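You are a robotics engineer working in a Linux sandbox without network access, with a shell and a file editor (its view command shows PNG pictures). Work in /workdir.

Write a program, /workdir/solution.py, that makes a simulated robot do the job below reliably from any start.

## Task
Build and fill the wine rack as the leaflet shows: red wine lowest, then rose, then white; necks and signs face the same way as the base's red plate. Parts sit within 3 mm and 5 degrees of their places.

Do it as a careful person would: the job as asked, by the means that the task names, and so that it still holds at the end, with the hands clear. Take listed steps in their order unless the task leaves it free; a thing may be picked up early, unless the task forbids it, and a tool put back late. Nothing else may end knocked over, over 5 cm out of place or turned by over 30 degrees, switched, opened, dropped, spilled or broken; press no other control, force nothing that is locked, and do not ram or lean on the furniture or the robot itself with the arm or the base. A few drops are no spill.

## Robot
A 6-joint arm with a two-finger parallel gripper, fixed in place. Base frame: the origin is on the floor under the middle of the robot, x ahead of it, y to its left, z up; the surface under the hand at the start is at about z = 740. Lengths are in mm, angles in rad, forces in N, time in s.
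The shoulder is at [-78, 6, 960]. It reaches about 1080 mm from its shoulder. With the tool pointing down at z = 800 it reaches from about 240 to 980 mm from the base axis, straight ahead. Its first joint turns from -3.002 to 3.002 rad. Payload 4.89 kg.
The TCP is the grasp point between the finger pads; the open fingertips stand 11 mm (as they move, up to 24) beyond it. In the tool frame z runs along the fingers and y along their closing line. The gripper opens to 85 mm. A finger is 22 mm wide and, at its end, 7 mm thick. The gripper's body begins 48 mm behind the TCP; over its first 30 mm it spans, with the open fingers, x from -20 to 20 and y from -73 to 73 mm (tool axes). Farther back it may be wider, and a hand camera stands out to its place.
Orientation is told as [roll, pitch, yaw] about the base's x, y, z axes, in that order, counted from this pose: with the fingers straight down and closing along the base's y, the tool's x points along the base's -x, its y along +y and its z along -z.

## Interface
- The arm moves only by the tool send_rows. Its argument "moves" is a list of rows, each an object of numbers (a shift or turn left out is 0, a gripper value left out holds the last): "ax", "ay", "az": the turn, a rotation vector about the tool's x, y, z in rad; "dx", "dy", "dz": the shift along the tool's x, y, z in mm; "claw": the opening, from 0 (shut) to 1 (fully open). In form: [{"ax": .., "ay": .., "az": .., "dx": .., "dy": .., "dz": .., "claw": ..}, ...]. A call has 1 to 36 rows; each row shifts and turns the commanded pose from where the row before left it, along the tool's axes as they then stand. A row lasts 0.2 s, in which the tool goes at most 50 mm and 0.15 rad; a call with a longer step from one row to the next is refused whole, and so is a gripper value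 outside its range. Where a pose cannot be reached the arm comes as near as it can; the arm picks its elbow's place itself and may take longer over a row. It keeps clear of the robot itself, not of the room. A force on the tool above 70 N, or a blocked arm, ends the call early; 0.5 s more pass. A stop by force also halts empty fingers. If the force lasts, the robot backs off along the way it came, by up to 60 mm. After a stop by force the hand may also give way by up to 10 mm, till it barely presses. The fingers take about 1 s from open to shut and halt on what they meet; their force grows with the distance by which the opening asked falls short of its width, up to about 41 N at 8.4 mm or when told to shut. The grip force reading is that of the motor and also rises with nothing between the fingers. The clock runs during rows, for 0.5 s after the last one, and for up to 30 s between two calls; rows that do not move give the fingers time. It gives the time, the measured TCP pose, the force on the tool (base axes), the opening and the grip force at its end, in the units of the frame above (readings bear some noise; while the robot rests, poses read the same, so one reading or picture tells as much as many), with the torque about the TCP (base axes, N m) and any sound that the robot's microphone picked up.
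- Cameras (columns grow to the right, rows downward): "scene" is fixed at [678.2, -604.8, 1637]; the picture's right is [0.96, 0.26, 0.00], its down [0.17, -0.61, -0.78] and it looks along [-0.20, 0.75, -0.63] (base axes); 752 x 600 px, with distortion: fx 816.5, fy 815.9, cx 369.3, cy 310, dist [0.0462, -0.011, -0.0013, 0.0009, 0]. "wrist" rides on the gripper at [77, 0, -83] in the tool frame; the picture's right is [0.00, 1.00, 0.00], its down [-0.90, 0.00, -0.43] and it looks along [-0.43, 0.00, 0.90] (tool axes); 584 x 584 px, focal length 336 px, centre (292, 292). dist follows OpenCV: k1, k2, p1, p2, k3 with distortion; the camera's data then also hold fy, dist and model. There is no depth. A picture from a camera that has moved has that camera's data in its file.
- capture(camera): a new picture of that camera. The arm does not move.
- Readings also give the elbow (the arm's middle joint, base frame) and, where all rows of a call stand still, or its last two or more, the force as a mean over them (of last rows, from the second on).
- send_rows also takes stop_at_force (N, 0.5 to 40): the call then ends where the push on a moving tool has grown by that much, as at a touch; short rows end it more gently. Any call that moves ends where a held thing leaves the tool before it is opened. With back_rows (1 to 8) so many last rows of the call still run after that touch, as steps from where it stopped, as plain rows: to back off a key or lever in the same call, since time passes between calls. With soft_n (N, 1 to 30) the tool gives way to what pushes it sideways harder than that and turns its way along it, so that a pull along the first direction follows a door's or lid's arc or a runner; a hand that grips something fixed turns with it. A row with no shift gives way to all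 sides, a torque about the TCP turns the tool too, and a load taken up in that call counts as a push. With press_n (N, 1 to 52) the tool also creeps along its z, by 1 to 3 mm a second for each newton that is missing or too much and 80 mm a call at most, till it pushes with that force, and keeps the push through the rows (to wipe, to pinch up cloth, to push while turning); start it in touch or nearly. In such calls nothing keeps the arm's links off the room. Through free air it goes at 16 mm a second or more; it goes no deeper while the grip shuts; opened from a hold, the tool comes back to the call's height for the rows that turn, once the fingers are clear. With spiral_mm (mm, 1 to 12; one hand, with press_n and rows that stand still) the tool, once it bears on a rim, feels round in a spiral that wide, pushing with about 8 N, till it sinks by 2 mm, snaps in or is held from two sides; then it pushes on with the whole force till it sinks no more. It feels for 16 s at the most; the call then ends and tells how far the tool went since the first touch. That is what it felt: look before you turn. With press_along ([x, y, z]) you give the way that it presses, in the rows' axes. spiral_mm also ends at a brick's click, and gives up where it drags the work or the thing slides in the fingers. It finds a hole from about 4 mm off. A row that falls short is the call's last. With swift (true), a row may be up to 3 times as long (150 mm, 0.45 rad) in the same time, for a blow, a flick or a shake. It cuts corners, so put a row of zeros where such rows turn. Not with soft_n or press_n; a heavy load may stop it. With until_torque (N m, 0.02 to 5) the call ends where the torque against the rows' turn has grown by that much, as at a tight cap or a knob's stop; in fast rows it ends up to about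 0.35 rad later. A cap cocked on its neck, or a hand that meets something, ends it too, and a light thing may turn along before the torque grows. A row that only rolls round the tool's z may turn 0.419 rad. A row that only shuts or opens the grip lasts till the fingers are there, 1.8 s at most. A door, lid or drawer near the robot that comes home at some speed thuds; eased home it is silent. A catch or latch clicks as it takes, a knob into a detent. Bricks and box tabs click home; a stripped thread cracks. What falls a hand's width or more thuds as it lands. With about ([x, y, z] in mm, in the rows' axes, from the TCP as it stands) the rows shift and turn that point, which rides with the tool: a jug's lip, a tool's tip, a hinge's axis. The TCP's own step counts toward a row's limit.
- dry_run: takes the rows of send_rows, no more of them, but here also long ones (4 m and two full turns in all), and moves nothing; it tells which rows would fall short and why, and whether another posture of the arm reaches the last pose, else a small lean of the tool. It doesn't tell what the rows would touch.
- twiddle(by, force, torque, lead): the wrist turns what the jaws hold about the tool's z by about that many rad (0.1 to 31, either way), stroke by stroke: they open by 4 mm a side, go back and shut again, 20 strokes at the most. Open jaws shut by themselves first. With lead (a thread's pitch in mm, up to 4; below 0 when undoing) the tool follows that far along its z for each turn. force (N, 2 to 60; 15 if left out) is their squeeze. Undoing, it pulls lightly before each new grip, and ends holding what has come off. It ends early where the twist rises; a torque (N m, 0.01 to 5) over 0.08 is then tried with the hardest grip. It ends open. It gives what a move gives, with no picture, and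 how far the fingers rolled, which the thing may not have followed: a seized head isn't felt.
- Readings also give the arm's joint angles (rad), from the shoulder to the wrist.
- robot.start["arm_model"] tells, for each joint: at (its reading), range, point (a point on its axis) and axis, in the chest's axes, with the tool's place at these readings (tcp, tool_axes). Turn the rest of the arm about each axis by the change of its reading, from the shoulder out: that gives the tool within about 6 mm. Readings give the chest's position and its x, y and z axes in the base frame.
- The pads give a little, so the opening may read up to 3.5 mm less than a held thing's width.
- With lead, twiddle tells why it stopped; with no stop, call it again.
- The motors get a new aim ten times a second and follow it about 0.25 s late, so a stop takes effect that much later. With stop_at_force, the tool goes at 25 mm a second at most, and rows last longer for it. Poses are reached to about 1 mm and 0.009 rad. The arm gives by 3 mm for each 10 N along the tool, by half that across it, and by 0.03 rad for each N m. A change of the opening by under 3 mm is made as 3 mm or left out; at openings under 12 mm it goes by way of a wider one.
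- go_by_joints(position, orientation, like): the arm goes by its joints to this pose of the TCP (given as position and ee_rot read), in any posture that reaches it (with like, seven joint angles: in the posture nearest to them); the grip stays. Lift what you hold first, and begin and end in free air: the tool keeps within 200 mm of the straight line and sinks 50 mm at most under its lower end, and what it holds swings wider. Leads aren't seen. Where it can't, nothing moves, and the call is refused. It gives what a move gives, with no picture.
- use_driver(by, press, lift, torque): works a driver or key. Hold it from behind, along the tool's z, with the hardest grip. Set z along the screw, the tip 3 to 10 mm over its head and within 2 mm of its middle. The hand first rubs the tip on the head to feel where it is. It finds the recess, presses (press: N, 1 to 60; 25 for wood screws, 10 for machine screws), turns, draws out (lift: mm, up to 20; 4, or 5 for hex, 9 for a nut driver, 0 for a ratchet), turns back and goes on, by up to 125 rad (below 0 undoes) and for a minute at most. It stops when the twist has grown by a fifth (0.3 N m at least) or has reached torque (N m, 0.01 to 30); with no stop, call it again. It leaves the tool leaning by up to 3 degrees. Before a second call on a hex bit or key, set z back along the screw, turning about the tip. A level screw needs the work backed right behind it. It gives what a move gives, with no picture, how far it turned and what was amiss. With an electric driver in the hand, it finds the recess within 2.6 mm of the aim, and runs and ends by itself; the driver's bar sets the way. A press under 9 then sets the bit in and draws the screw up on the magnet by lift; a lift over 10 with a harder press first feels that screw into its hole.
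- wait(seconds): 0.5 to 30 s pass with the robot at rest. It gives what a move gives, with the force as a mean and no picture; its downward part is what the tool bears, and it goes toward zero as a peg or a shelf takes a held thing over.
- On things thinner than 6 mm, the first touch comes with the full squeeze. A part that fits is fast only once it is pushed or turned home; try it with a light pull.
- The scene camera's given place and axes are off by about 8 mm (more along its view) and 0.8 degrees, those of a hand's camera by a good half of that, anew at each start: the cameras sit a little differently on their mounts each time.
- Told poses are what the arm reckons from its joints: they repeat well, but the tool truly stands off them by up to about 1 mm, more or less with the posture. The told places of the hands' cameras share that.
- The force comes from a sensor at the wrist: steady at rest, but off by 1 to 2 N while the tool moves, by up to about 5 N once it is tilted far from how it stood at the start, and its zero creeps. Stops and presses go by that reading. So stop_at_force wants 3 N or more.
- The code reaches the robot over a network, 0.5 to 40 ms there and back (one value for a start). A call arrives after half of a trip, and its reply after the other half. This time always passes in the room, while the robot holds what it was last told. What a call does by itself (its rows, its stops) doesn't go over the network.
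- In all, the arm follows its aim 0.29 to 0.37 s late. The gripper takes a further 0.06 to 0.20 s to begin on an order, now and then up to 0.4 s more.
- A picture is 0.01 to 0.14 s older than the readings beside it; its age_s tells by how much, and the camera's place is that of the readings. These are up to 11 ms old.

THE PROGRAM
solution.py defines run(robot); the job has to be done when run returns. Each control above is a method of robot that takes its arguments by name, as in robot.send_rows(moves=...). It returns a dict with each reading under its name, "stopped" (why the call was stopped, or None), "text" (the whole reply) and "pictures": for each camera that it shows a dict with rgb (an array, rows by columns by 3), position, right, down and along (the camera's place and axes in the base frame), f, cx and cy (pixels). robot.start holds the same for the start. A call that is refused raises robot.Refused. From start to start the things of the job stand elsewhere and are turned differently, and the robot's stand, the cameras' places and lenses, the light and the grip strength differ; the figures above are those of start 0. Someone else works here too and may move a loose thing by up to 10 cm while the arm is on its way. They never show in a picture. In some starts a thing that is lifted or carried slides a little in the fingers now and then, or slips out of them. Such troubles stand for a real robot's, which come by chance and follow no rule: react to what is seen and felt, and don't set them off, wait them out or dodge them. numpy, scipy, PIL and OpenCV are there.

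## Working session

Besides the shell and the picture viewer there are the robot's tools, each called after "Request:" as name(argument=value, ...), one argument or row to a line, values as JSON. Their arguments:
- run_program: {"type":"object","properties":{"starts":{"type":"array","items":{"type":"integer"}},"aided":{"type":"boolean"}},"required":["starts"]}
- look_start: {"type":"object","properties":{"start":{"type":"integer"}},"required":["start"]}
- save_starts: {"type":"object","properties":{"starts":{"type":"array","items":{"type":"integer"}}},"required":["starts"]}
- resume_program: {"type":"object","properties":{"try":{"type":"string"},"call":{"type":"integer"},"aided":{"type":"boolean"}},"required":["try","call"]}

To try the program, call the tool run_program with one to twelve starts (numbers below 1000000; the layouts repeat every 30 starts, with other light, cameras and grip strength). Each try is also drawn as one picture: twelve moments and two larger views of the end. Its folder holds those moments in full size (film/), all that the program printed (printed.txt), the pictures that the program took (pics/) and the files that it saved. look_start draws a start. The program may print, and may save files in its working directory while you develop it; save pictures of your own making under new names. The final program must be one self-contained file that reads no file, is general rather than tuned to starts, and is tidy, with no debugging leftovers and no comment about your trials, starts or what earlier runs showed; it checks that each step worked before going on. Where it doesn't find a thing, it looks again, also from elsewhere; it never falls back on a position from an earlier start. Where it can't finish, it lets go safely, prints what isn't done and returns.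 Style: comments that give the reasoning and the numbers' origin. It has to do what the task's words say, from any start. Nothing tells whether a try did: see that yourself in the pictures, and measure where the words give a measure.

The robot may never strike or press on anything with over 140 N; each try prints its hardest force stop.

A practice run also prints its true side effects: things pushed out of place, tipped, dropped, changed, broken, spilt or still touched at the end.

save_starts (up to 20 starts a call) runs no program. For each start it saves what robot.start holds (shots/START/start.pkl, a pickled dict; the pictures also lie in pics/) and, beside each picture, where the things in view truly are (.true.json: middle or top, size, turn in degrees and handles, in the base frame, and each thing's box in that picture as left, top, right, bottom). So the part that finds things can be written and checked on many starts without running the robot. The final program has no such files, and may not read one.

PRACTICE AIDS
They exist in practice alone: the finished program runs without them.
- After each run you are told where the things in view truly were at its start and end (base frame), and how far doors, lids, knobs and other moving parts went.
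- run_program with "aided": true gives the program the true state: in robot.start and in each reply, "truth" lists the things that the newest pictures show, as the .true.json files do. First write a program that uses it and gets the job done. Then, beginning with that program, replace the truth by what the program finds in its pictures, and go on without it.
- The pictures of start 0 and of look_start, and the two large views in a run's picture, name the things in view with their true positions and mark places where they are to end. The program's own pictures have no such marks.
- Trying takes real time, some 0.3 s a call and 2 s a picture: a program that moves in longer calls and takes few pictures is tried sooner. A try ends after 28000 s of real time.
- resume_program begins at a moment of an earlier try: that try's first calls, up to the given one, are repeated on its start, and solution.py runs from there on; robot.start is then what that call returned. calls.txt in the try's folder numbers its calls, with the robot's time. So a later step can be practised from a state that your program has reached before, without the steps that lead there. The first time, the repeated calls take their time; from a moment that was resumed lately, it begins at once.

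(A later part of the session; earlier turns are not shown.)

View /workdir/runs/032_start333/film.png

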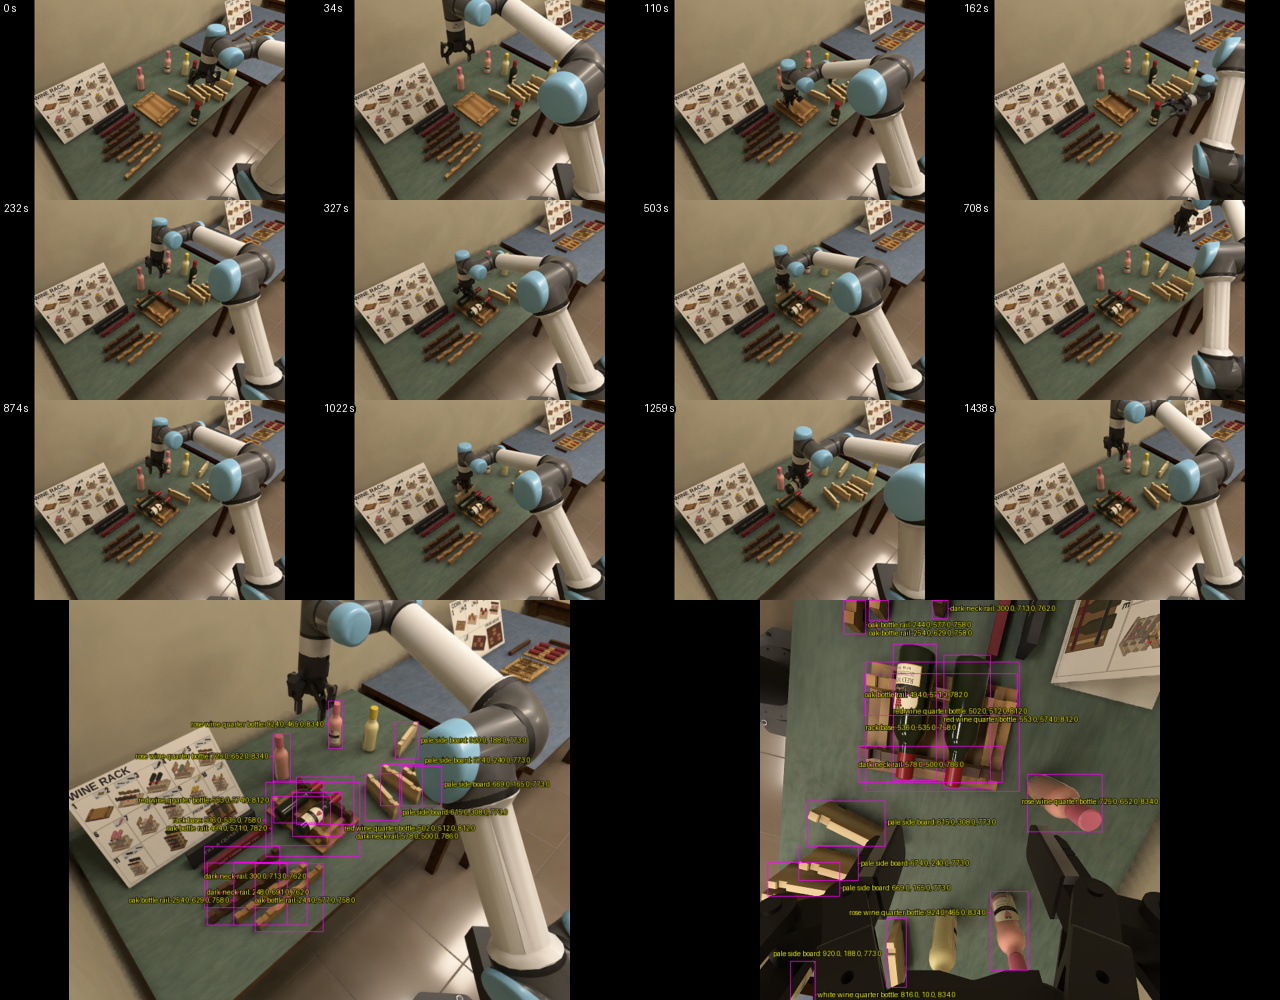

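```bash
cd /workdir && cat src/80_look.py
```

```text
# ---------------------------------------------------------------- looking round

TABLE_Z = 740.0  # as the task gives it
UNSEEN = 290.0  # before the survey, the hand keeps above the leaflet's height
# The survey's rings round the arm's first axis: radius, the hand's turn and its outward lean.
# The turns differ so that the camera's mount can be fitted; the lean shows the far side.
RINGS = [(440, 1.4, 0.0), (590, -0.9, 0.0), (790, 2.5, 0.0), (720, 0.0, 0.25)]
SIGHT = unit(np.array([-0.17, 0, 1.0]))  # through the middle of the picture's free part, in tool axes
SPINS = np.radians(np.arange(0, 360, 30))
FACED = ("base", "red sign", "black sign")  # these have a front, which is their -y
HALF_TURN = frame(axes=turn(EZ * np.pi))


def camera_pose(eye, axes):
    return frame(eye - axes @ MOUNT[:3, 3], axes)


def effort(a, b):
    """Roughly how many rows it takes from one set of joint angles to another."""
    return norm((a - b) * [14, 14, 10, 7, 7, 7])


class Scout:
    """Keeps the model of the table true to what the camera sees."""

    def __init__(self, robot):
        self.arm, self.lens = Arm(robot), Lens()
        self.table = Table(TABLE_Z, self.arm.pose[:3, 3])
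        self.things = []
        self.space = Space(self.table, self.things)
        self.built = {}  # each part in the rack, with its place in the base's axes
        self.anchor = None  # the base's pose, as a mean over many pictures
        self.load = None  # the held part, with its pose in the tool frame
        self.random = np.random.default_rng(0)
        self.table.learn(View(robot.start["pictures"]["wrist"], self.arm.opening, self.lens))

    @property
    def base(self):
        return next((t for t in self.things if t.kind == "base"), None)

    @property
    def rack(self):
        return [self.base, *self.built] if self.base else []

    @property
    def everything(self):
        return self.things + ([self.load[0]] if self.load else [])

    def group(self, thing):
        """What moves as one with a thing."""
        return self.rack if thing is self.base else [thing]

    def missing(self):
        """How many of each kind have not been found."""
        have = [t.kind for t in self.everything]
        return {kind: count - have.count(kind) for kind, count in STOCK.items() if count > have.count(kind)}

    def look(self):
        view = self.arm.look(self.lens)
        if self.load:
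            self.load[0].pose = view.tool @ self.load[1]
        return view

    def travel(self, goal, opening=None, floors=(BOTTLE_LENGTH, 0.0)):
        """Goes to a pose, if there is a way: over the bottles' height if it can, in case one was moved."""
        legs = self.space.route(self.arm.pose, goal, opening or self.arm.opening, self.load, floors)
        return bool(legs) and self.arm.follow(legs, opening, 0.8 if self.load else 1.0)

    def snapshot(self, pose, floors=(BOTTLE_LENGTH, 0.0)):
        """A picture of the table from a pose, in a list that is empty if there is no way there."""
        roomy = self.space.room([joints_for(pose)], self.arm.opening, self.load) >= TRAVEL_GAP
        if not (roomy and self.travel(pose, None, floors)):
            return []
        view = self.look()
        if self.load:
            view.mask(self.load[0].corners())
        return [view]

    def survey(self, phase):
        """Pictures of the whole table from 510 mm above it and 210 mm apart, the nearest first."""
        todo, views = [], []
        for radius, spin, lean in RINGS:
            for angle in np.arange(-2.8 + phase * 210 / radius, 2.8, 210 / radius):
                eye = np.array([HUB[0] + radius * np.cos(angle), radius * np.sin(angle), TABLE_Z + 510])
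                pose = camera_pose(eye, turn(EZ * (angle + spin)) @ turn(-EY * lean) @ DOWN)
                q = joints_for(pose)
                todo += [(eye, pose, q)] if q is not None and strain(q) < np.inf else []
        while True:
            here = self.arm.joints
            todo.sort(key=lambda item: (self.table.inside(item[0]) <= -40, effort(item[2], here)))
            beyond = 40 if len(views) > 4 else 250  # at first too little of the table may be known to go by
            for k, (eye, pose, _) in enumerate(todo):
                new = self.snapshot(pose, (UNSEEN,)) if self.table.inside(eye) > -beyond else []
                if new:
                    views += new
                    self.table.learn(new[0])
                    del todo[k]
                    break
            else:
                return views

    def view_of(self, target, offset, near=None):
        """A picture of a point from about this offset; nearer to the arm's foot where reach runs out."""
        here = self.arm.joints if near is None else near
        for back in range(0, 400, 50):
            eye = target + offset - back * unit((target + offset - HUB) * [1, 1, 0])
            sight, options = unit(target - eye), []
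            for spin in SPINS:
                axes = turn(EZ * spin) @ DOWN
                pose = camera_pose(eye, turn_onto(axes @ SIGHT, sight) @ axes)
                q = joints_for(pose)
                if q is not None and strain(q) == 0:
                    options.append((effort(q, here), pose))
            for _, pose in sorted(options, key=lambda option: option[0])[:4]:
                views = self.snapshot(pose)
                if views:
                    return views
        return []

    def add(self, things, views):
        """Takes newly found things into the model."""
        for thing in things:
            self.things.append(thing)
            thing.faced = thing.kind not in FACED or self.face(thing, views)

    def register(self, views, low, high, lens=None):
        """Forgets what the views show to be gone from between two corners of the table, and finds what is missing."""
        def shown(thing):
            within = np.all((thing.middle[:2] > low + 60) & (thing.middle[:2] < high - 60))
            return within and support(thing, views, self.things)[1] > 60

        if self.built and shown(self.base):
            if not self.locate(self.rack, views):
                snap(self.rack, views, self.things, {0: 20, 1: 20, 5: 0.1}, np.eye(3))
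                self.locate(self.rack, views)
            self.audit(views)
        for thing in [t for t in self.things if t not in (self.rack if self.built else [])]:
            if shown(thing) and not self.locate([thing], views, extra=0 if thing.kind == "leaflet" else SURE):
                self.things.remove(thing)
        if not self.things:  # at first all stands upright
            self.add(find(self.table, views, self.missing(), [], low, high, lens), views)
        while self.missing():
            thing = find_fallen(self.table, views, self.missing(), self.things, self.rack, self.random)
            found = [thing] if thing else find(self.table, views, self.missing(), self.things, low, high)
            if not found:
                break
            self.add(found, views)
            for thing in found: print("   found", thing.kind, thing.middle.round(), thing.pose[2, :3].round(2), thing.level)  #DEV

    def take_stock(self):
        """Surveys the table; once more, from other places, if something is missing."""
        for phase in (0.0, 0.5):
            views = self.survey(phase)
            fresh = self.lens.doubt > 3 and len(views) > 2
            if fresh:
                calibrate_by_features(self.lens, views)
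                self.lens.doubt = 3.0
                for view in views:
                    view.mask_hand()
            if views and self.table.samples:
                self.register(views, self.table.hull.min(0) - 60, self.table.hull.max(0) + 60,
                              self.lens if fresh else None)
            if not self.missing():
                return

    def search(self, place):
        """Looks round a place where something has changed, and then everywhere if need be."""
        centre, views = np.r_[place[:2], self.table.z + 30], []
        if above(self.rack, centre[None])[0]:  # both the rack's top and the table beside it have to show
            centre[2] = max(thing.middle[2] for thing in self.rack) / 2 + centre[2] / 2
        for angle in bearing(centre) + (self.random.random() + np.arange(5)) * 0.4 * np.pi:
            offset = np.array([130 * np.cos(angle), 130 * np.sin(angle), 410])
            views += self.view_of(centre, offset) or self.view_of(centre, offset + 120 * EZ)
        if views:
            self.register(views, centre[:2] - 300, centre[:2] + 300)
        if self.missing():
            self.take_stock()

    def locate(self, group, views, spread=None, extra=0.0):
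        """Fits a rigid group anew; leaves it as it was, and says so, if it isn't there."""
        before = [t.pose for t in group]
        if spread is None:
            spread = ON_TABLE if group[0].level else IN_PLACE
        if group[0].is_bottle and not group[0].upright:  # its long contour would hold it at any place along itself
            snap(group, views, self.everything, {2: 14}, before[0][:3, :3])
        refine([group], views, self.everything, spread, widths=(4, 2.5, 1.5, 1))
        print("   locate", group[0].kind, len(group), np.round(self.support(group, views), 2), np.round(gap(before[0], group[0].pose), 3))  #DEV
        if self.support(group, views)[0] > needed_support(group[0]) + extra:
            return True
        for thing, pose in zip(group, before):
            thing.pose = pose
        return False

    def support(self, group, views):
        """The share of a group's edges that show where expected, and how many were checked."""
        shares, counts = np.array([support(t, views, self.everything) for t in group]).T
        return shares @ counts / max(counts.sum(), 1), counts.sum()

    def confirm(self, thing, views):
        """Fits a thing anew. The newest view must agree by itself, as it may have moved since the others."""
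        group = self.group(thing)
        found = self.locate(group, views)
        share, count = self.support(group, views[-1:])
        if not found or (count > 40 and share < needed_support(thing) - 0.1):
            raise Setback(f"the {thing.kind} is not where it was", thing.middle)

    def inspect(self, views):
        """Checks that nothing else in these views has been moved."""
        for thing in [t for t in self.things if t not in self.built and t.kind != "leaflet"]:
            share, count = self.support(self.group(thing), views)
            if count > 60 and share < needed_support(thing) - 0.12:
                self.confirm(thing, views)

    def steady(self, views):
        """Draws the rack halfway toward where its base has been seen so far.

        High up, the fit rests on the upper parts, whose small errors would add up from level to level.
        The base's own place repeats to 0.4 mm; the more of it shows, the more a picture counts for it.
        """
        fitted = self.base.pose
        if self.anchor is None or np.any(np.greater(gap(self.anchor, fitted), (2.5, 0.02))):  # it was moved
            self.anchor = fitted
        self.anchor = blend(self.anchor, fitted, min(support(self.base, views, self.things)[1] / 800, 0.5))
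        print("   anchor", np.round(fitted[:3, :3].T @ (fitted - self.anchor)[:3, 3], 2), support(self.base, views, self.things)[1])  #DEV
        for thing in self.rack:
            thing.pose = blend(fitted, self.anchor, 0.5) @ inverse(fitted) @ thing.pose

    def is_down(self, part, views):
        """Whether a bar is down in its notches: on a chamfer it would stand 4 mm high at one end at least."""
        expected = Thing(part.kind, part.pose)
        found = self.locate([part], views, IN_PLACE)
        rise, part.pose = np.abs((part.corners() - expected.corners())[:, 2]).max(), expected.pose
        print("   seat", rise.round(1))  #DEV
        return found and rise < 3.2

    def is_in_place(self, part, views, allowed):
        """Whether a part in the rack lies this near to its place.

        The model keeps the play that it has taken up, so that the next part is aimed by the base and not by it.
        """
        before, right = part.pose, Thing(part.kind, self.base.pose @ self.built[part])
        found = self.locate([part], views, SEATED)
        print("   sits", part.kind, found, np.round(self.base.pose[:3, :3].T @ (part.middle - right.middle), 2), round(gap(part.pose, before)[1], 3))  #DEV
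        return found and norm(part.middle - right.middle) < allowed and gap(part.pose, before)[1] < 0.05

    def audit(self, views, newest=None):
        """Measures the rack's topmost parts; one that sits badly counts as loose again.

        The task allows 3 mm, and the measurement is good to 0.6 mm. A new bottle, which nothing guides
        along itself, has to do better, as it can still shift. After each failure a little less is asked.
        """
        for part in reversed(list(self.built)):
            if over(part, list(self.built)) or support(part, views, self.everything)[1] < 40:
                continue
            allowed = min((1.4 if part is newest and part.is_bottle else 2.4) + 0.4 * part.misfits, 2.8)
            down = part is not newest or part.is_bottle or self.is_down(part, views)
            if not (down and self.is_in_place(part, views, allowed)):
                print(f"The {part.kind} does not sit well.")
                part.misfits += 1
                del self.built[part]

    def face(self, thing, views, last_resort=False):
        """Turns the model so that its front has the red plate or the lettering, if the views show which."""
        front, back = face_marks(self.table, thing, views, self.things)
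        print("   marks", thing.kind, front, back)  #DEV
        if last_resort and (front is None) != (back is None):  # a blank face tells where the other is
            front, back = (2 - back, back) if front is None else (front, 2 - front)
        if max(front or 0, back or 0) < 1:
            return False
        if (back or 0) > (front or 0):
            thing.pose = thing.pose @ HALF_TURN
        return True

    def ensure_faced(self, thing):
        """Looks at a thing's long sides, the nearer first, till its front is known."""
        views = []
        toward = thing.pose[:3, 1] * np.sign(thing.pose[:3, 1] @ (HUB - thing.middle))
        for out, up in ((170, 240), (-170, 240), (110, 260), (-110, 260), (200, 340), (-200, 340)):
            new = [] if thing.faced else self.view_of(
                thing.middle + np.sign(out) * thing.high[1] * toward, out * toward + up * EZ)
            if new:
                views += new
                self.confirm(thing, views)
                thing.faced = self.face(thing, views)
        thing.faced = thing.faced or self.face(thing, views, last_resort=True)
        if not thing.faced:
            raise Setback(f"the front of the {thing.kind} does not show", thing.middle)
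```

```bash
cd /workdir && cat src/90_job.py; cat wrap.py
```

```text
# ---------------------------------------------------------------- doing the job

IN_HAND = np.array([3, 0.7, 2, 0.004, 0.04, 0.004])  # a part can slide and turn along the pads, hardly across
PATIENCE = 24  # moves and setbacks allowed for one step of the leaflet
TOUCH, PUSH = 8.0, 20.0  # N: to find the seat, and to get a part down a chamfer on which it sticks


class GiveUp(Exception):
    """The job cannot be finished."""


class Builder(Planner):
    """Carries out the planner's moves and checks each stage."""

    def __init__(self, robot):
        super().__init__(robot)
        self.move = None  # the move in hand
        self.puts = 0  # how often the held part was tried at its goal

    def holds(self):
        return -4.5 < self.arm.opening - self.move.grasp.width < 2  # the pads give by up to 3.5 mm

    def view_from_above(self, thing, near=None):
        """A picture from where the hand is clear of the bottles; the slant lets a side face show."""
        height = max(self.table.z + 380 - thing.middle[2], 260)
        return self.view_of(thing.middle, 70 * unit((HUB - thing.middle) * [1, 1, 0]) + height * EZ, near)

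    def pick(self):
        """Looks from above, then from close by, feels its way in and grips the part."""
        part, grasp = self.move.part, self.move.grasp
        views = self.view_from_above(part, joints_for(backed(part.pose @ grasp.pose, BACK)))
        if views:
            self.confirm(part, views)
            self.inspect(views)
        if not self.travel(backed(part.pose @ grasp.pose, BACK), grasp.opening):
            self.shunned.append(part.pose @ grasp.pose)
            raise Setback(f"there is no way to the {part.kind}")
        self.confirm(part, views + [self.look()])
        tool = part.pose @ grasp.pose
        self.arm.line(backed(tool, BACK - 25))
        met = self.arm.feel(tool)
        if not met:
            self.arm.grip(0)
        print("   gripped", met, self.arm.opening, self.arm.reading["grasp_force"], self.arm.force, np.round(gap(tool, self.arm.pose), 3))  #DEV
        if met or not self.holds():
            self.shunned.append(tool)
            self.arm.grip(grasp.opening)
            self.arm.line(backed(tool, BACK), pace=0.3)
            raise Setback(f"the grip on the {part.kind} failed", part.middle)
        return tool

    def lift(self, tool):
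        """Takes up the gripped part. What the hand missed `tool` by stays in the grip, except across the pads."""
        miss = inverse(self.arm.pose) @ tool
        miss = frame(miss[:3, 3] * [1, 0, 1], turn(turn_of(miss[:3, :3]) * EY))
        self.things.remove(self.move.part)
        self.move.part.moves += 1
        self.load, self.puts = (self.move.part, miss @ inverse(self.move.grasp.held)), 0
        up = self.space.rise(self.arm.pose, self.arm.opening, self.load, HOVER)
        self.arm.line(shifted(self.arm.pose, up), pace=0.2)

    def measure_grip(self, view):
        """Fits the held part in a picture; if it has slid far, it is sought first.

        The edge of a bottle's label can pass for its foot. So its fit also starts from
        further along it, and that one wins which accounts for the most edge points.
        """
        part, axes = self.load[0], view.tool[:3, :3]
        expected, fits = Thing(part.kind, part.pose), []
        along, widths, slides = expected.pose[:3, 2], (4, 2.5, 1.5, 1), [0]
        if part.is_bottle:
            view, widths, slides = view.over_palm(), (6, *widths), [0, -18, 18, -36, 36]
        for slid, ranges in [(0, {})] + [(s, {0: 13, 2: 12, 4: 0.12}) for s in slides] + [(0, {0: 24, 2: 18, 4: 0.3})]:
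            part.pose = shifted(expected.pose, slid * along)
            if ranges:
                snap([part], [view], [], ranges, axes)
            refine([[part]], [view], [], IN_HAND, axes, widths=widths)
            share = support(part, [view], [])[0]
            merit = np.sum(matches(part, [view], [])[0] - 0.3) if part.is_bottle else share
            fits.append((merit * (0.95 if ranges else 1), share, part.pose))
            if share > 0.82 and not part.is_bottle:
                break
        _, share, part.pose = max(fits, key=lambda fit: fit[0])
        slid = (part.middle - expected.middle) @ along
        if part.is_bottle and abs(slid) < 3:  # along itself, the fit is no better than the one before
            part.pose = shifted(part.pose, -0.5 * slid * along)
        print("   in hand", [round(float(f[0]), 2) for f in fits], round(share, 2), np.round(axes.T @ (part.middle - expected.middle), 2), np.round(axes.T @ turn_of(part.pose[:3, :3] @ expected.pose[:3, :3].T), 3))  #DEV
        if not self.holds() or share < (0.56 if part.is_bottle else 0.47):  # right fits have 0.7 or more
            raise Setback(f"the {part.kind} is not in the fingers as it was")
        self.load = (part, inverse(view.tool) @ part.pose)

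    def sight(self):
        """One picture measures both the held part and the rack, so the arm's and the camera's errors cancel."""
        view = self.look()
        self.measure_grip(view)
        if self.move.place is not None and self.support(self.rack, [view])[1] > 40:
            self.confirm(self.base, [view])
        return view

    def put(self):
        """Sets the held part down at the move's goal, which for a place in the rack follows the base."""
        part, place, width = self.load[0], self.move.place, self.move.grasp.width
        self.puts += 1

        def goal():
            return self.move.goal if place is None else self.base.pose @ place

        def tool(height):
            return shifted(goal() @ spin @ inverse(self.load[1]), height * EZ)

        leg, spin = self.best_put(part, goal(), inverse(self.load[1]), width, self.fixed, self.loose, -1.5)
        if spin is None or leg.blockers:
            raise Setback(f"there is no room to set the {part.kind} down")
        # A first look from high above shows whether anything was moved near the goal.
        for way in self.space.exits(tool(HOVER), width, self.load, BOTTLE_LENGTH)[:1]:
            if self.travel(arm_points(way[-1])[0]):
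                self.inspect([self.sight()])
        if not self.travel(tool(HOVER)):
            self.shunned.append(tool(0))
            raise Setback(f"there is no way to set the {part.kind} down")
        # On a chamfer it stands 4 mm high. As the height can be 3 mm off, the last go leaves that to the camera.
        for allowed in (3.2, 3.2, 6.0):
            self.sight()
            if self.leg(tool(0), LEAVE, release_opening(width), part, self.things, [], -3.0).cost == np.inf:
                raise Setback(f"the {part.kind} has slid too far in the fingers")
            print("   off", np.round(tool(HOVER)[:3, 3] - self.arm.pose[:3, 3], 2), round(gap(tool(HOVER), self.arm.pose)[1], 4))  #DEV
            # From just over the deepest joint to 4 mm below the seat, as the arm gives by 3 mm for each 10 N.
            self.arm.line(tool(26), pace=0.2)
            self.arm.feel(tool(-4), 2.0, TOUCH)
            print("   down", np.round(self.arm.pose[:3, 3] - tool(0)[:3, 3], 2), self.arm.force)  #DEV
            if place is not None and not part.is_bottle and self.arm.pose[2, 3] > tool(2.5)[2, 3]:
                self.arm.feel(tool(-8), 2.0, PUSH)
                print("   pushed", np.round(self.arm.pose[:3, 3] - tool(0)[:3, 3], 2), self.arm.force)  #DEV
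            if self.arm.pose[2, 3] < tool(allowed)[2, 3]:
                break
            self.arm.line(tool(HOVER), pace=0.2)
        else:
            raise Setback(f"the {part.kind} does not go home", goal()[:3, 3])
        part.pose, part.level = goal() @ spin, place is None
        self.let_go()
        if place is None:
            self.confirm(part, self.view_from_above(part) or [self.look()])
        else:
            views = self.view_of(part.middle, 260 * EZ) or [self.look()]
            self.confirm(self.base, views)
            self.steady(views)
            part.pose, self.built[part] = goal() @ spin, place
            self.audit(views, part)

    def let_go(self):
        """Opens the fingers and draws them back."""
        self.arm.grip(release_opening(self.move.grasp.width))
        self.things.append(self.load[0])
        self.load = None
        self.arm.line(backed(self.arm.pose, LEAVE), pace=0.3)

    def put_back(self):
        """Lowers the held part by feel onto a free spot, or else where it is; returns the place."""
        part, width = self.load[0], self.move.grasp.width
        ups = [rest.up for rest in sorted(rests(part.kind), key=lambda rest: abs(rest.up[0]))]  # on end last
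        for spot in (spot for up in ups for spot in self.free_spots(part, up)[:40]):
            leg, spin = self.best_put(part, spot, inverse(self.load[1]), width, self.fixed, self.loose)
            if spin is not None and not leg.blockers:
                if self.travel(shifted(spot @ spin @ inverse(self.load[1]), 70 * EZ)):
                    break
        while not self.arm.feel(shifted(self.arm.pose, -100 * EZ)) and self.arm.pose[2, 3] > self.table.z + 30:
            pass
        part.pose, part.level = self.arm.pose @ self.load[1], False
        square(part, self.table)
        self.let_go()
        return part.middle

    def slide(self):
        """Slides the base by its cleat, or a part by its end, over the table."""
        part, start = self.move.part, self.arm.pose
        self.arm.feel(shifted(start, self.move.goal[:3, 3] - part.pose[:3, 3]), 5.0, PUSH)
        part.pose = shifted(part.pose, (self.arm.pose - start)[:3, 3] * [1, 1, 0])
        part.moves += 1
        self.arm.grip(self.move.grasp.opening)
        self.arm.line(backed(self.arm.pose, LEAVE), pace=0.3)
        if part is self.base:
            self.confirm(part, self.view_from_above(part) or [self.look()])
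        else:  # its neighbour may have come along
            self.search(part.middle)

    def advance(self):
        """Makes one move toward the leaflet's next step."""
        if self.base is None:
            self.take_stock()
        if self.base is None:
            raise GiveUp("the base was not found")
        self.ensure_faced(self.base)
        steps = self.steps_left()
        kind = steps[0][0]
        if not any(t.kind == kind for t in self.loose):
            self.take_stock()
        for thing in [t for t in self.loose if t.kind == kind and abs(t.pose[2, 1]) < 0.3]:
            self.ensure_faced(thing)
        self.move = self.choose(steps)
        if self.move.cost == np.inf:  # the model may be out of date
            self.shunned.clear()
            self.take_stock()
            steps = self.steps_left()
            self.move = self.choose(steps)
        if self.move.cost == np.inf:
            done = self.steps_done()
            later = [part for part in done[done.index(None):] if part]
            if not later:
                raise GiveUp(f"no {kind} can be brought to its place")
            del self.built[later[-1]]  # it may be in the way of a part that has to be set again
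            return
        print(" ==", len(self.built), self.move.part.kind, self.move.place is not None, "t", round(self.arm.reading["clock"]), "cost", round(self.move.cost, 2), round(self.move.grasp.cost, 2), self.move.goal[2, :3].round())  #DEV
        tool = self.pick()
        if self.slides(self.move):
            self.slide()
        else:
            self.lift(tool)
            self.put()

    def recover(self, setback):
        """Finds out what is in the hand and what has changed on the table."""
        place = setback.place
        if self.load:
            self.arm.grip(0)
            if self.arm.opening < 8:  # half of the thinnest part
                print(f"The {self.load[0].kind} has slipped out.")
                place, self.load = self.arm.pose[:3, 3], None
                self.arm.robot.wait(seconds=3)  # for it to stop rolling
        elif self.arm.reading["grasp_force"] > 10 and self.arm.opening > 8:  # stopped while dragging the base
            self.arm.grip(release_opening(self.arm.opening))
        if place is not None:
            self.search(place)

    def build(self):
        """Works through the leaflet. A held part has two tries at its goal before it is put back."""
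        setback, most, tries = None, -1, 0
        while not self.base or self.steps_left() or setback:
            most, tries = (len(self.built), 0) if len(self.built) > most else (most, tries + 1)
            if tries > PATIENCE:
                raise GiveUp("too many tries have failed")
            try:
                if setback:
                    self.recover(setback)
                elif not self.load:
                    self.advance()
                elif self.puts < 2 and self.holds():
                    self.put()
                else:
                    self.search(self.put_back())
                setback = None
            except Setback as new:
                print(f"Setback: {new}.")
                print("   at", len(self.built), self.arm.pose[:3, 3].round(), self.arm.opening)  #DEV
                setback = new

    def withdraw(self):
        """Puts down what is held, and takes the hand up into free air."""
        if self.load:
            self.put_back()
        for way in self.space.exits(self.arm.pose, self.arm.opening, None, UNSEEN)[:1]:
            self.travel(arm_points(way[-1])[0])


def run(robot):
    builder = Builder(robot)
    try:
        builder.build()
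        print("The rack is built and filled.")
    except (GiveUp, robot.Refused) as reason:
        left = [kind for kind, _ in builder.steps_left()] if builder.base else ["everything"]
        print(f"Stopped, as {reason}. Not done: {', '.join(left)}.")
    try:
        builder.withdraw()
    except Setback as setback:
        print(f"The hand may not be clear: {setback}.")


# ---- DEV wrapper
import pickle as _pk, time as _tm, traceback as _tb
np.set_printoptions(precision=3, suppress=True, linewidth=200, legacy="1.25")
_run, _print, _B = run, print, Builder
_log, _cur = open("log.txt", "w"), {}
def print(*a, **k):
    _print(*a, file=_log); _log.flush()
    if not str(a[0]).startswith(" "): _print(*a)
class Builder(_B):
    def __init__(self, robot):
        super().__init__(robot); _cur["b"] = self
def _state():
    b = _cur.get("b")
    if b is None: return None
    return dict(things=[(t.kind, t.pose.copy(), b.built.get(t), t.faced) for t in b.things], load=b.load and (b.load[0].kind, b.load[1].copy()),
                lens=(b.lens.offset.copy(), b.lens.doubt), hull=b.table.hull, tone=b.table.tone,
                level=[t.level for t in b.things], move=b.move and b.move.grasp and (b.move.goal, b.move.place, tuple(b.move.grasp)))
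class _R:
    def __init__(self, r): self.r, self.start, self.Refused, self.n, self.f = r, r.start, r.Refused, 0, open("rec.pkl", "wb"); self.last = r.start
    def __getattr__(self, name):
        def call(**k):
            st = _state(); out = getattr(self.r, name)(**k); self.n += 1
            rec = dict(n=self.n, name=name, state=st)
            if name == "capture":
                p = dict(out["pictures"][k["camera"]]); p["rgb"] = cv2.imencode(".png", np.ascontiguousarray(p["rgb"]))[1]
                rec.update(picture=p, opening=self.last["gripper_width"]); _print("  #", self.n, file=_log)
            else:
                self.last = out; rec.update(args=k, reading={a: b for a, b in out.items() if a != "pictures"})
                if out["stopped"]: _print("  #", self.n, "stopped:", out["stopped"], file=_log)
            _pk.dump(rec, self.f); self.f.flush()
            return out
        return call
def run(robot):
    t0 = _tm.time()
    try: _run(_R(robot))
    except Exception: print("CRASH " + _tb.format_exc()[-700:])
    print("real s", round(_tm.time() - t0), "cpu", round(_tm.process_time()))
```

```bash
cd /workdir && cat src/00_head.py src/40_fit.py
```

```text
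"""Build the wine rack of the leaflet and fill it.

Each of the three levels takes an oak rail (back), a dark rail (front, over the
red plate), two bottles (necks to the front) and two side boards; the two signs
go on top. The notches leave 0.6 mm of play and have 2 mm chamfers, so every
part is measured with the hand camera by fitting its edges: on the table, in
the fingers, and once more in the rack. Lengths are in mm, angles in rad.
"""
import collections
import copy
import functools
import itertools

import cv2
import numpy as np
from scipy.optimize import least_squares
from scipy.spatial.transform import Rotation

# ---------------------------------------------------------------- geometry

EX, EY, EZ = np.eye(3)


def turn(vector):
    return cv2.Rodrigues(np.asarray(vector, float))[0]


def turn_of(matrix):
    return Rotation.from_matrix(matrix).as_rotvec()


def turn_onto(a, b):
    """The least turn that takes one unit vector to another."""
    axis = np.cross(a, b) if a @ b > -0.9999 else EX
    return turn(unit(axis) * np.arccos(np.clip(a @ b, -1, 1)))


def frame(place=(0, 0, 0), axes=np.eye(3)):
    """A pose as a 4 x 4 matrix."""
    pose = np.eye(4)
    pose[:3, :3], pose[:3, 3] = axes, place
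    return pose


def level_frame(x, y, z, yaw):
    return frame((x, y, z), turn(EZ * yaw))


def inverse(pose):
    return frame(-pose[:3, :3].T @ pose[:3, 3], pose[:3, :3].T)


def apply(pose, points):
    return np.asarray(points, float) @ pose[:3, :3].T + pose[:3, 3]


def shifted(pose, by):
    return frame(pose[:3, 3] + by, pose[:3, :3])


def blend(a, b, share):
    """The pose that lies this share of the way from a to b."""
    twist = turn_of(a[:3, :3].T @ b[:3, :3])
    return frame(a[:3, 3] + share * (b[:3, 3] - a[:3, 3]), a[:3, :3] @ turn(share * twist))


def gap(a, b):
    """Distance and angle between two poses."""
    return norm(b[:3, 3] - a[:3, 3]), norm(turn_of(a[:3, :3].T @ b[:3, :3]))


def yaw_of(pose):
    return np.arctan2(pose[1, 0], pose[0, 0])


def wrap(angle, period=2 * np.pi):
    return (angle + period / 2) % period - period / 2


def norm(v):
    return np.sqrt(np.einsum("...i,...i", v, v))


def unit(v):
    return v / np.maximum(norm(v), 1e-9)[..., None]


# ---------------------------------------------------------------- fitting edges

STEP = 0.5  # pixels between the samples across an edge
# How far a pose may be expected to lie off, as a shift and a turn in level axes.
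ON_TABLE = np.array([20, 20, 1e-3, 1e-6, 1e-6, 0.2])
IN_PLACE = np.array([3, 3, 3, 0.03, 0.03, 0.03])
SEATED = np.array([3, 3, 1e-3, 1e-6, 1e-6, 0.03])
SWAY = np.array([0.3] * 3 + [0.001] * 3)  # the told poses' error, from posture to posture


class Trace:
    """The picture's contrast across a thing's expected edges."""

    def __init__(self, view, thing, others, reach):
        self.view, self.thing = view, thing
        points, along = thing.outline(view.eye, 4 / view.f)
        seen = view.sees(points, [t for t in others if t is not thing], 0.5)
        points, along = points[seen], along[seen]
        seen = ~thing.hides(view.eye, points + (5.0 if thing.is_bottle else 1.5) * unit(view.eye - points), -0.3)
        points, along = points[seen], along[seen]
        self.points, self.along = points, along
        self.pixels = pixels = view.pixels(points)
        tangent = unit(view.pixels(points + along) - pixels)
        self.normal = normal = tangent[:, ::-1] * [1, -1]
        # Pixels across the edge for each mm that its point moves.
        depth = (points - view.eye) @ view.pose[:3, 2]
        slant = np.sum(normal * (pixels - view.centre), 1) / view.f
        self.pull = np.c_[normal, -slant] @ view.pose[:3, :3].T * (view.f / depth)[:, None]
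        # Two edges under 3 pixels apart blur into each other.
        apart = pixels[None] - pixels[:, None]
        aside = np.abs(np.einsum("ijk,ik->ij", apart, normal))
        beside = np.abs(np.einsum("ijk,ik->ij", apart, tangent)) < 2.5
        self.clean = ~(beside & (aside > 0.5) & (aside < 2.8) & (np.abs(tangent @ tangent.T) > 0.8)).any(1)
        half = int(reach / STEP) + 1
        self.offsets = np.arange(-half, half + 1) * STEP
        wide = np.arange(-half - 1, half + 2) * STEP
        line = pixels[:, None] + normal[:, None] * wide[:, None]
        colours = sum(view.sample(view.smooth, line + k * tangent[:, None]) for k in (-1.2, 0, 1.2)) / 3
        self.slope = norm(colours[:, 2:] - colours[:, :-2]) * (view.sample(view.free, line[:, 1:-1]) > 0)
        # Contrast counts relative to the brightness, and levels off, so that dark parts count as well.
        floor = 1.5 + 0.035 * norm(colours[:, 1:-1])
        self.contrast = self.slope ** 2 / (self.slope ** 2 + floor ** 2)

    def lever(self, origin):
        """Pixels across each edge for a shift and a turn about the origin."""
        return np.c_[self.pull, np.cross(self.points - origin, self.pull)]

    def peaks(self, width):
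        """Where the edges truly are (pixels off), and how much each one counts."""
        slope = self.slope
        top = (slope[:, 1:-1] >= slope[:, :-2]) & (slope[:, 1:-1] > slope[:, 2:])
        merit = top * np.sqrt(slope[:, 1:-1]) * np.exp(-0.5 * (self.offsets[1:-1] / width) ** 2)
        rows, best = np.arange(len(slope)), merit.argmax(1) + 1
        a, b, c = slope[rows, best - 1], slope[rows, best], slope[rows, best + 1]
        offset = self.offsets[best] + STEP * 0.5 * (a - c) / np.minimum(a - 2 * b + c, -1e-6)
        found = top[rows, best - 1] & (a > 0) & (c > 0)
        return np.where(found, offset, 0), found * self.contrast[rows, best]


def moved(pose, twist, origin):
    """The pose after a turn about the origin and a shift, both in base axes."""
    axes = turn(twist[3:])
    return frame(origin + twist[:3] + axes @ (pose[:3, 3] - origin), axes @ pose[:3, :3])


def snap(group, views, others, ranges, axes):
    """Moves a rigid group to where its edges have the most contrast.

    `ranges` maps up to three of the six freedoms (in `axes`) to how far each is
    searched. All edges move together, so a neighbouring edge can't lead astray.
    """
    origin = np.mean([t.middle for t in group], 0)
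    near = min(norm(v.eye - origin) for v in views)
    span = sum(r * (1 if k < 3 else 120) for k, r in ranges.items())
    traces = [Trace(v, t, others, min(span * v.f / near, 45) + 2) for v in views for t in group]
    traces = [t for t in traces if len(t.points)]
    if not traces:
        return
    pixel = near / views[0].f  # mm
    grids = [np.linspace(-r, r, 2 * int(np.clip(r * (1 if k < 3 else 100) / pixel / 1.2, 1, 12)) + 1)
             for k, r in ranges.items()]
    tries = np.zeros((np.prod([len(g) for g in grids]), 6), np.float32)
    tries[:, list(ranges)] = list(itertools.product(*grids))
    tries = tries @ np.kron(np.eye(2), axes.T).astype(np.float32)
    score = np.zeros(len(tries))
    for trace in traces:
        worth = cv2.GaussianBlur((trace.contrast * trace.slope ** 0.25).astype(np.float32), (7, 1), 1.2)
        column = trace.lever(origin).astype(np.float32) @ tries.T / STEP + len(trace.offsets) // 2
        column = np.clip(column + 0.5, 0, len(trace.offsets) - 1).astype(np.int32)
        score += np.take_along_axis(worth, column, 1).sum(0)
    for thing in group:
        thing.pose = moved(thing.pose, tries[score.argmax()].astype(float), origin)


def refine(groups, views, others, spread, axes=np.eye(3), lens=None, widths=(2.5, 1.5, 1.0)):
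    """Least-squares fit of rigid groups of things to their edges in the views.

    `spread` holds each group to its present pose, along `axes`. With `lens`, the
    camera's mount and each view's own small error are fitted as well.
    """
    count = len(groups) + (1 + len(views) if lens else 0)
    into = np.kron(np.eye(2), axes)
    stiffness = np.zeros((6 * count, 6 * count))
    total = np.zeros((count, 6))
    for k in range(count):
        block = (into @ np.diag(spread ** -2.0) @ into.T if k < len(groups)
                 else np.diag((MOUNT_SPREAD if k == len(groups) else SWAY) ** -2.0))
        stiffness[6 * k:6 * k + 6, 6 * k:6 * k + 6] = block
    if lens:
        total[len(groups)] = np.r_[lens.offset[:3, 3], turn_of(lens.offset[:3, :3])]
    for width in widths:
        origins = [np.mean([t.middle for t in group], 0) for group in groups]
        terms = []
        for (g, group), (v, view) in itertools.product(enumerate(groups), enumerate(views)):
            for thing in group:
                trace = Trace(view, thing, others, 2 * width + 1)
                if len(trace.points) < 3:
                    continue
                offset, weight = trace.peaks(width)
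                lever, blocks = trace.lever(origins[g]), [g]
                if lens:
                    camera = -trace.lever(view.eye) @ np.kron(np.eye(2), view.pose[:3, :3])
                    lever, blocks = np.c_[lever, camera, camera], [g, len(groups), len(groups) + 1 + v]
                index = (6 * np.array(blocks)[:, None] + np.arange(6)).ravel()
                terms.append((index, lever, offset, weight * np.where(trace.clean, 1, 0.05)))
        step = np.zeros(6 * count)
        for scale in np.array([1, 0.5, 0.3, 0.3]) * width:  # outliers lose their weight step by step
            left, right = stiffness.copy(), -stiffness @ total.ravel()
            for index, lever, offset, weight in terms:
                weight = weight / (1 + ((offset - lever @ step[index]) / scale) ** 2) ** 2
                left[np.ix_(index, index)] += lever.T @ (lever * weight[:, None])
                right[index] += lever.T @ (weight * offset)
            step = np.linalg.solve(left, right)
        step = step.reshape(count, 6)
        total += step
        for group, twist, origin in zip(groups, step, origins):
            for thing in group:
                thing.pose = moved(thing.pose, twist, origin)
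        if lens:
            lens.offset = twist_frame(total[len(groups)])
            for view, twist in zip(views, total[len(groups) + 1:]):
                view.sway = twist_frame(twist)


def matches(thing, views, others):
    """For points on a thing's edges: whether each shows where expected, and whether its edge runs lengthwise."""
    hits, lengthwise = [np.zeros(0, bool)], [np.zeros(0, bool)]
    for view in views:
        trace = Trace(view, thing, others, 3)
        if len(trace.points):
            offset, weight = trace.peaks(1.0)
            allowed = np.maximum(0.9, 0.6 * norm(trace.pull))
            hits.append(((np.abs(offset) < allowed) & (weight > 0.3))[trace.clean])
            lengthwise.append((np.abs(trace.along @ thing.pose[:3, 2 if thing.is_bottle else 0]) > 0.5)[trace.clean])
    return np.concatenate(hits), np.concatenate(lengthwise)


def support(thing, views, others):
    """The share of a thing's edges that show where expected, and how many were checked.

    Lengthwise and crosswise edges count half each: a part that has moved along
    itself still has its long edges in place.
    """
    hits, lengthwise = matches(thing, views, others)
    shares = [hits[pick].mean() for pick in (lengthwise, ~lengthwise) if pick.sum() >= 3]
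    return (float(np.mean(shares)) if shares else 0.0), len(hits)
```

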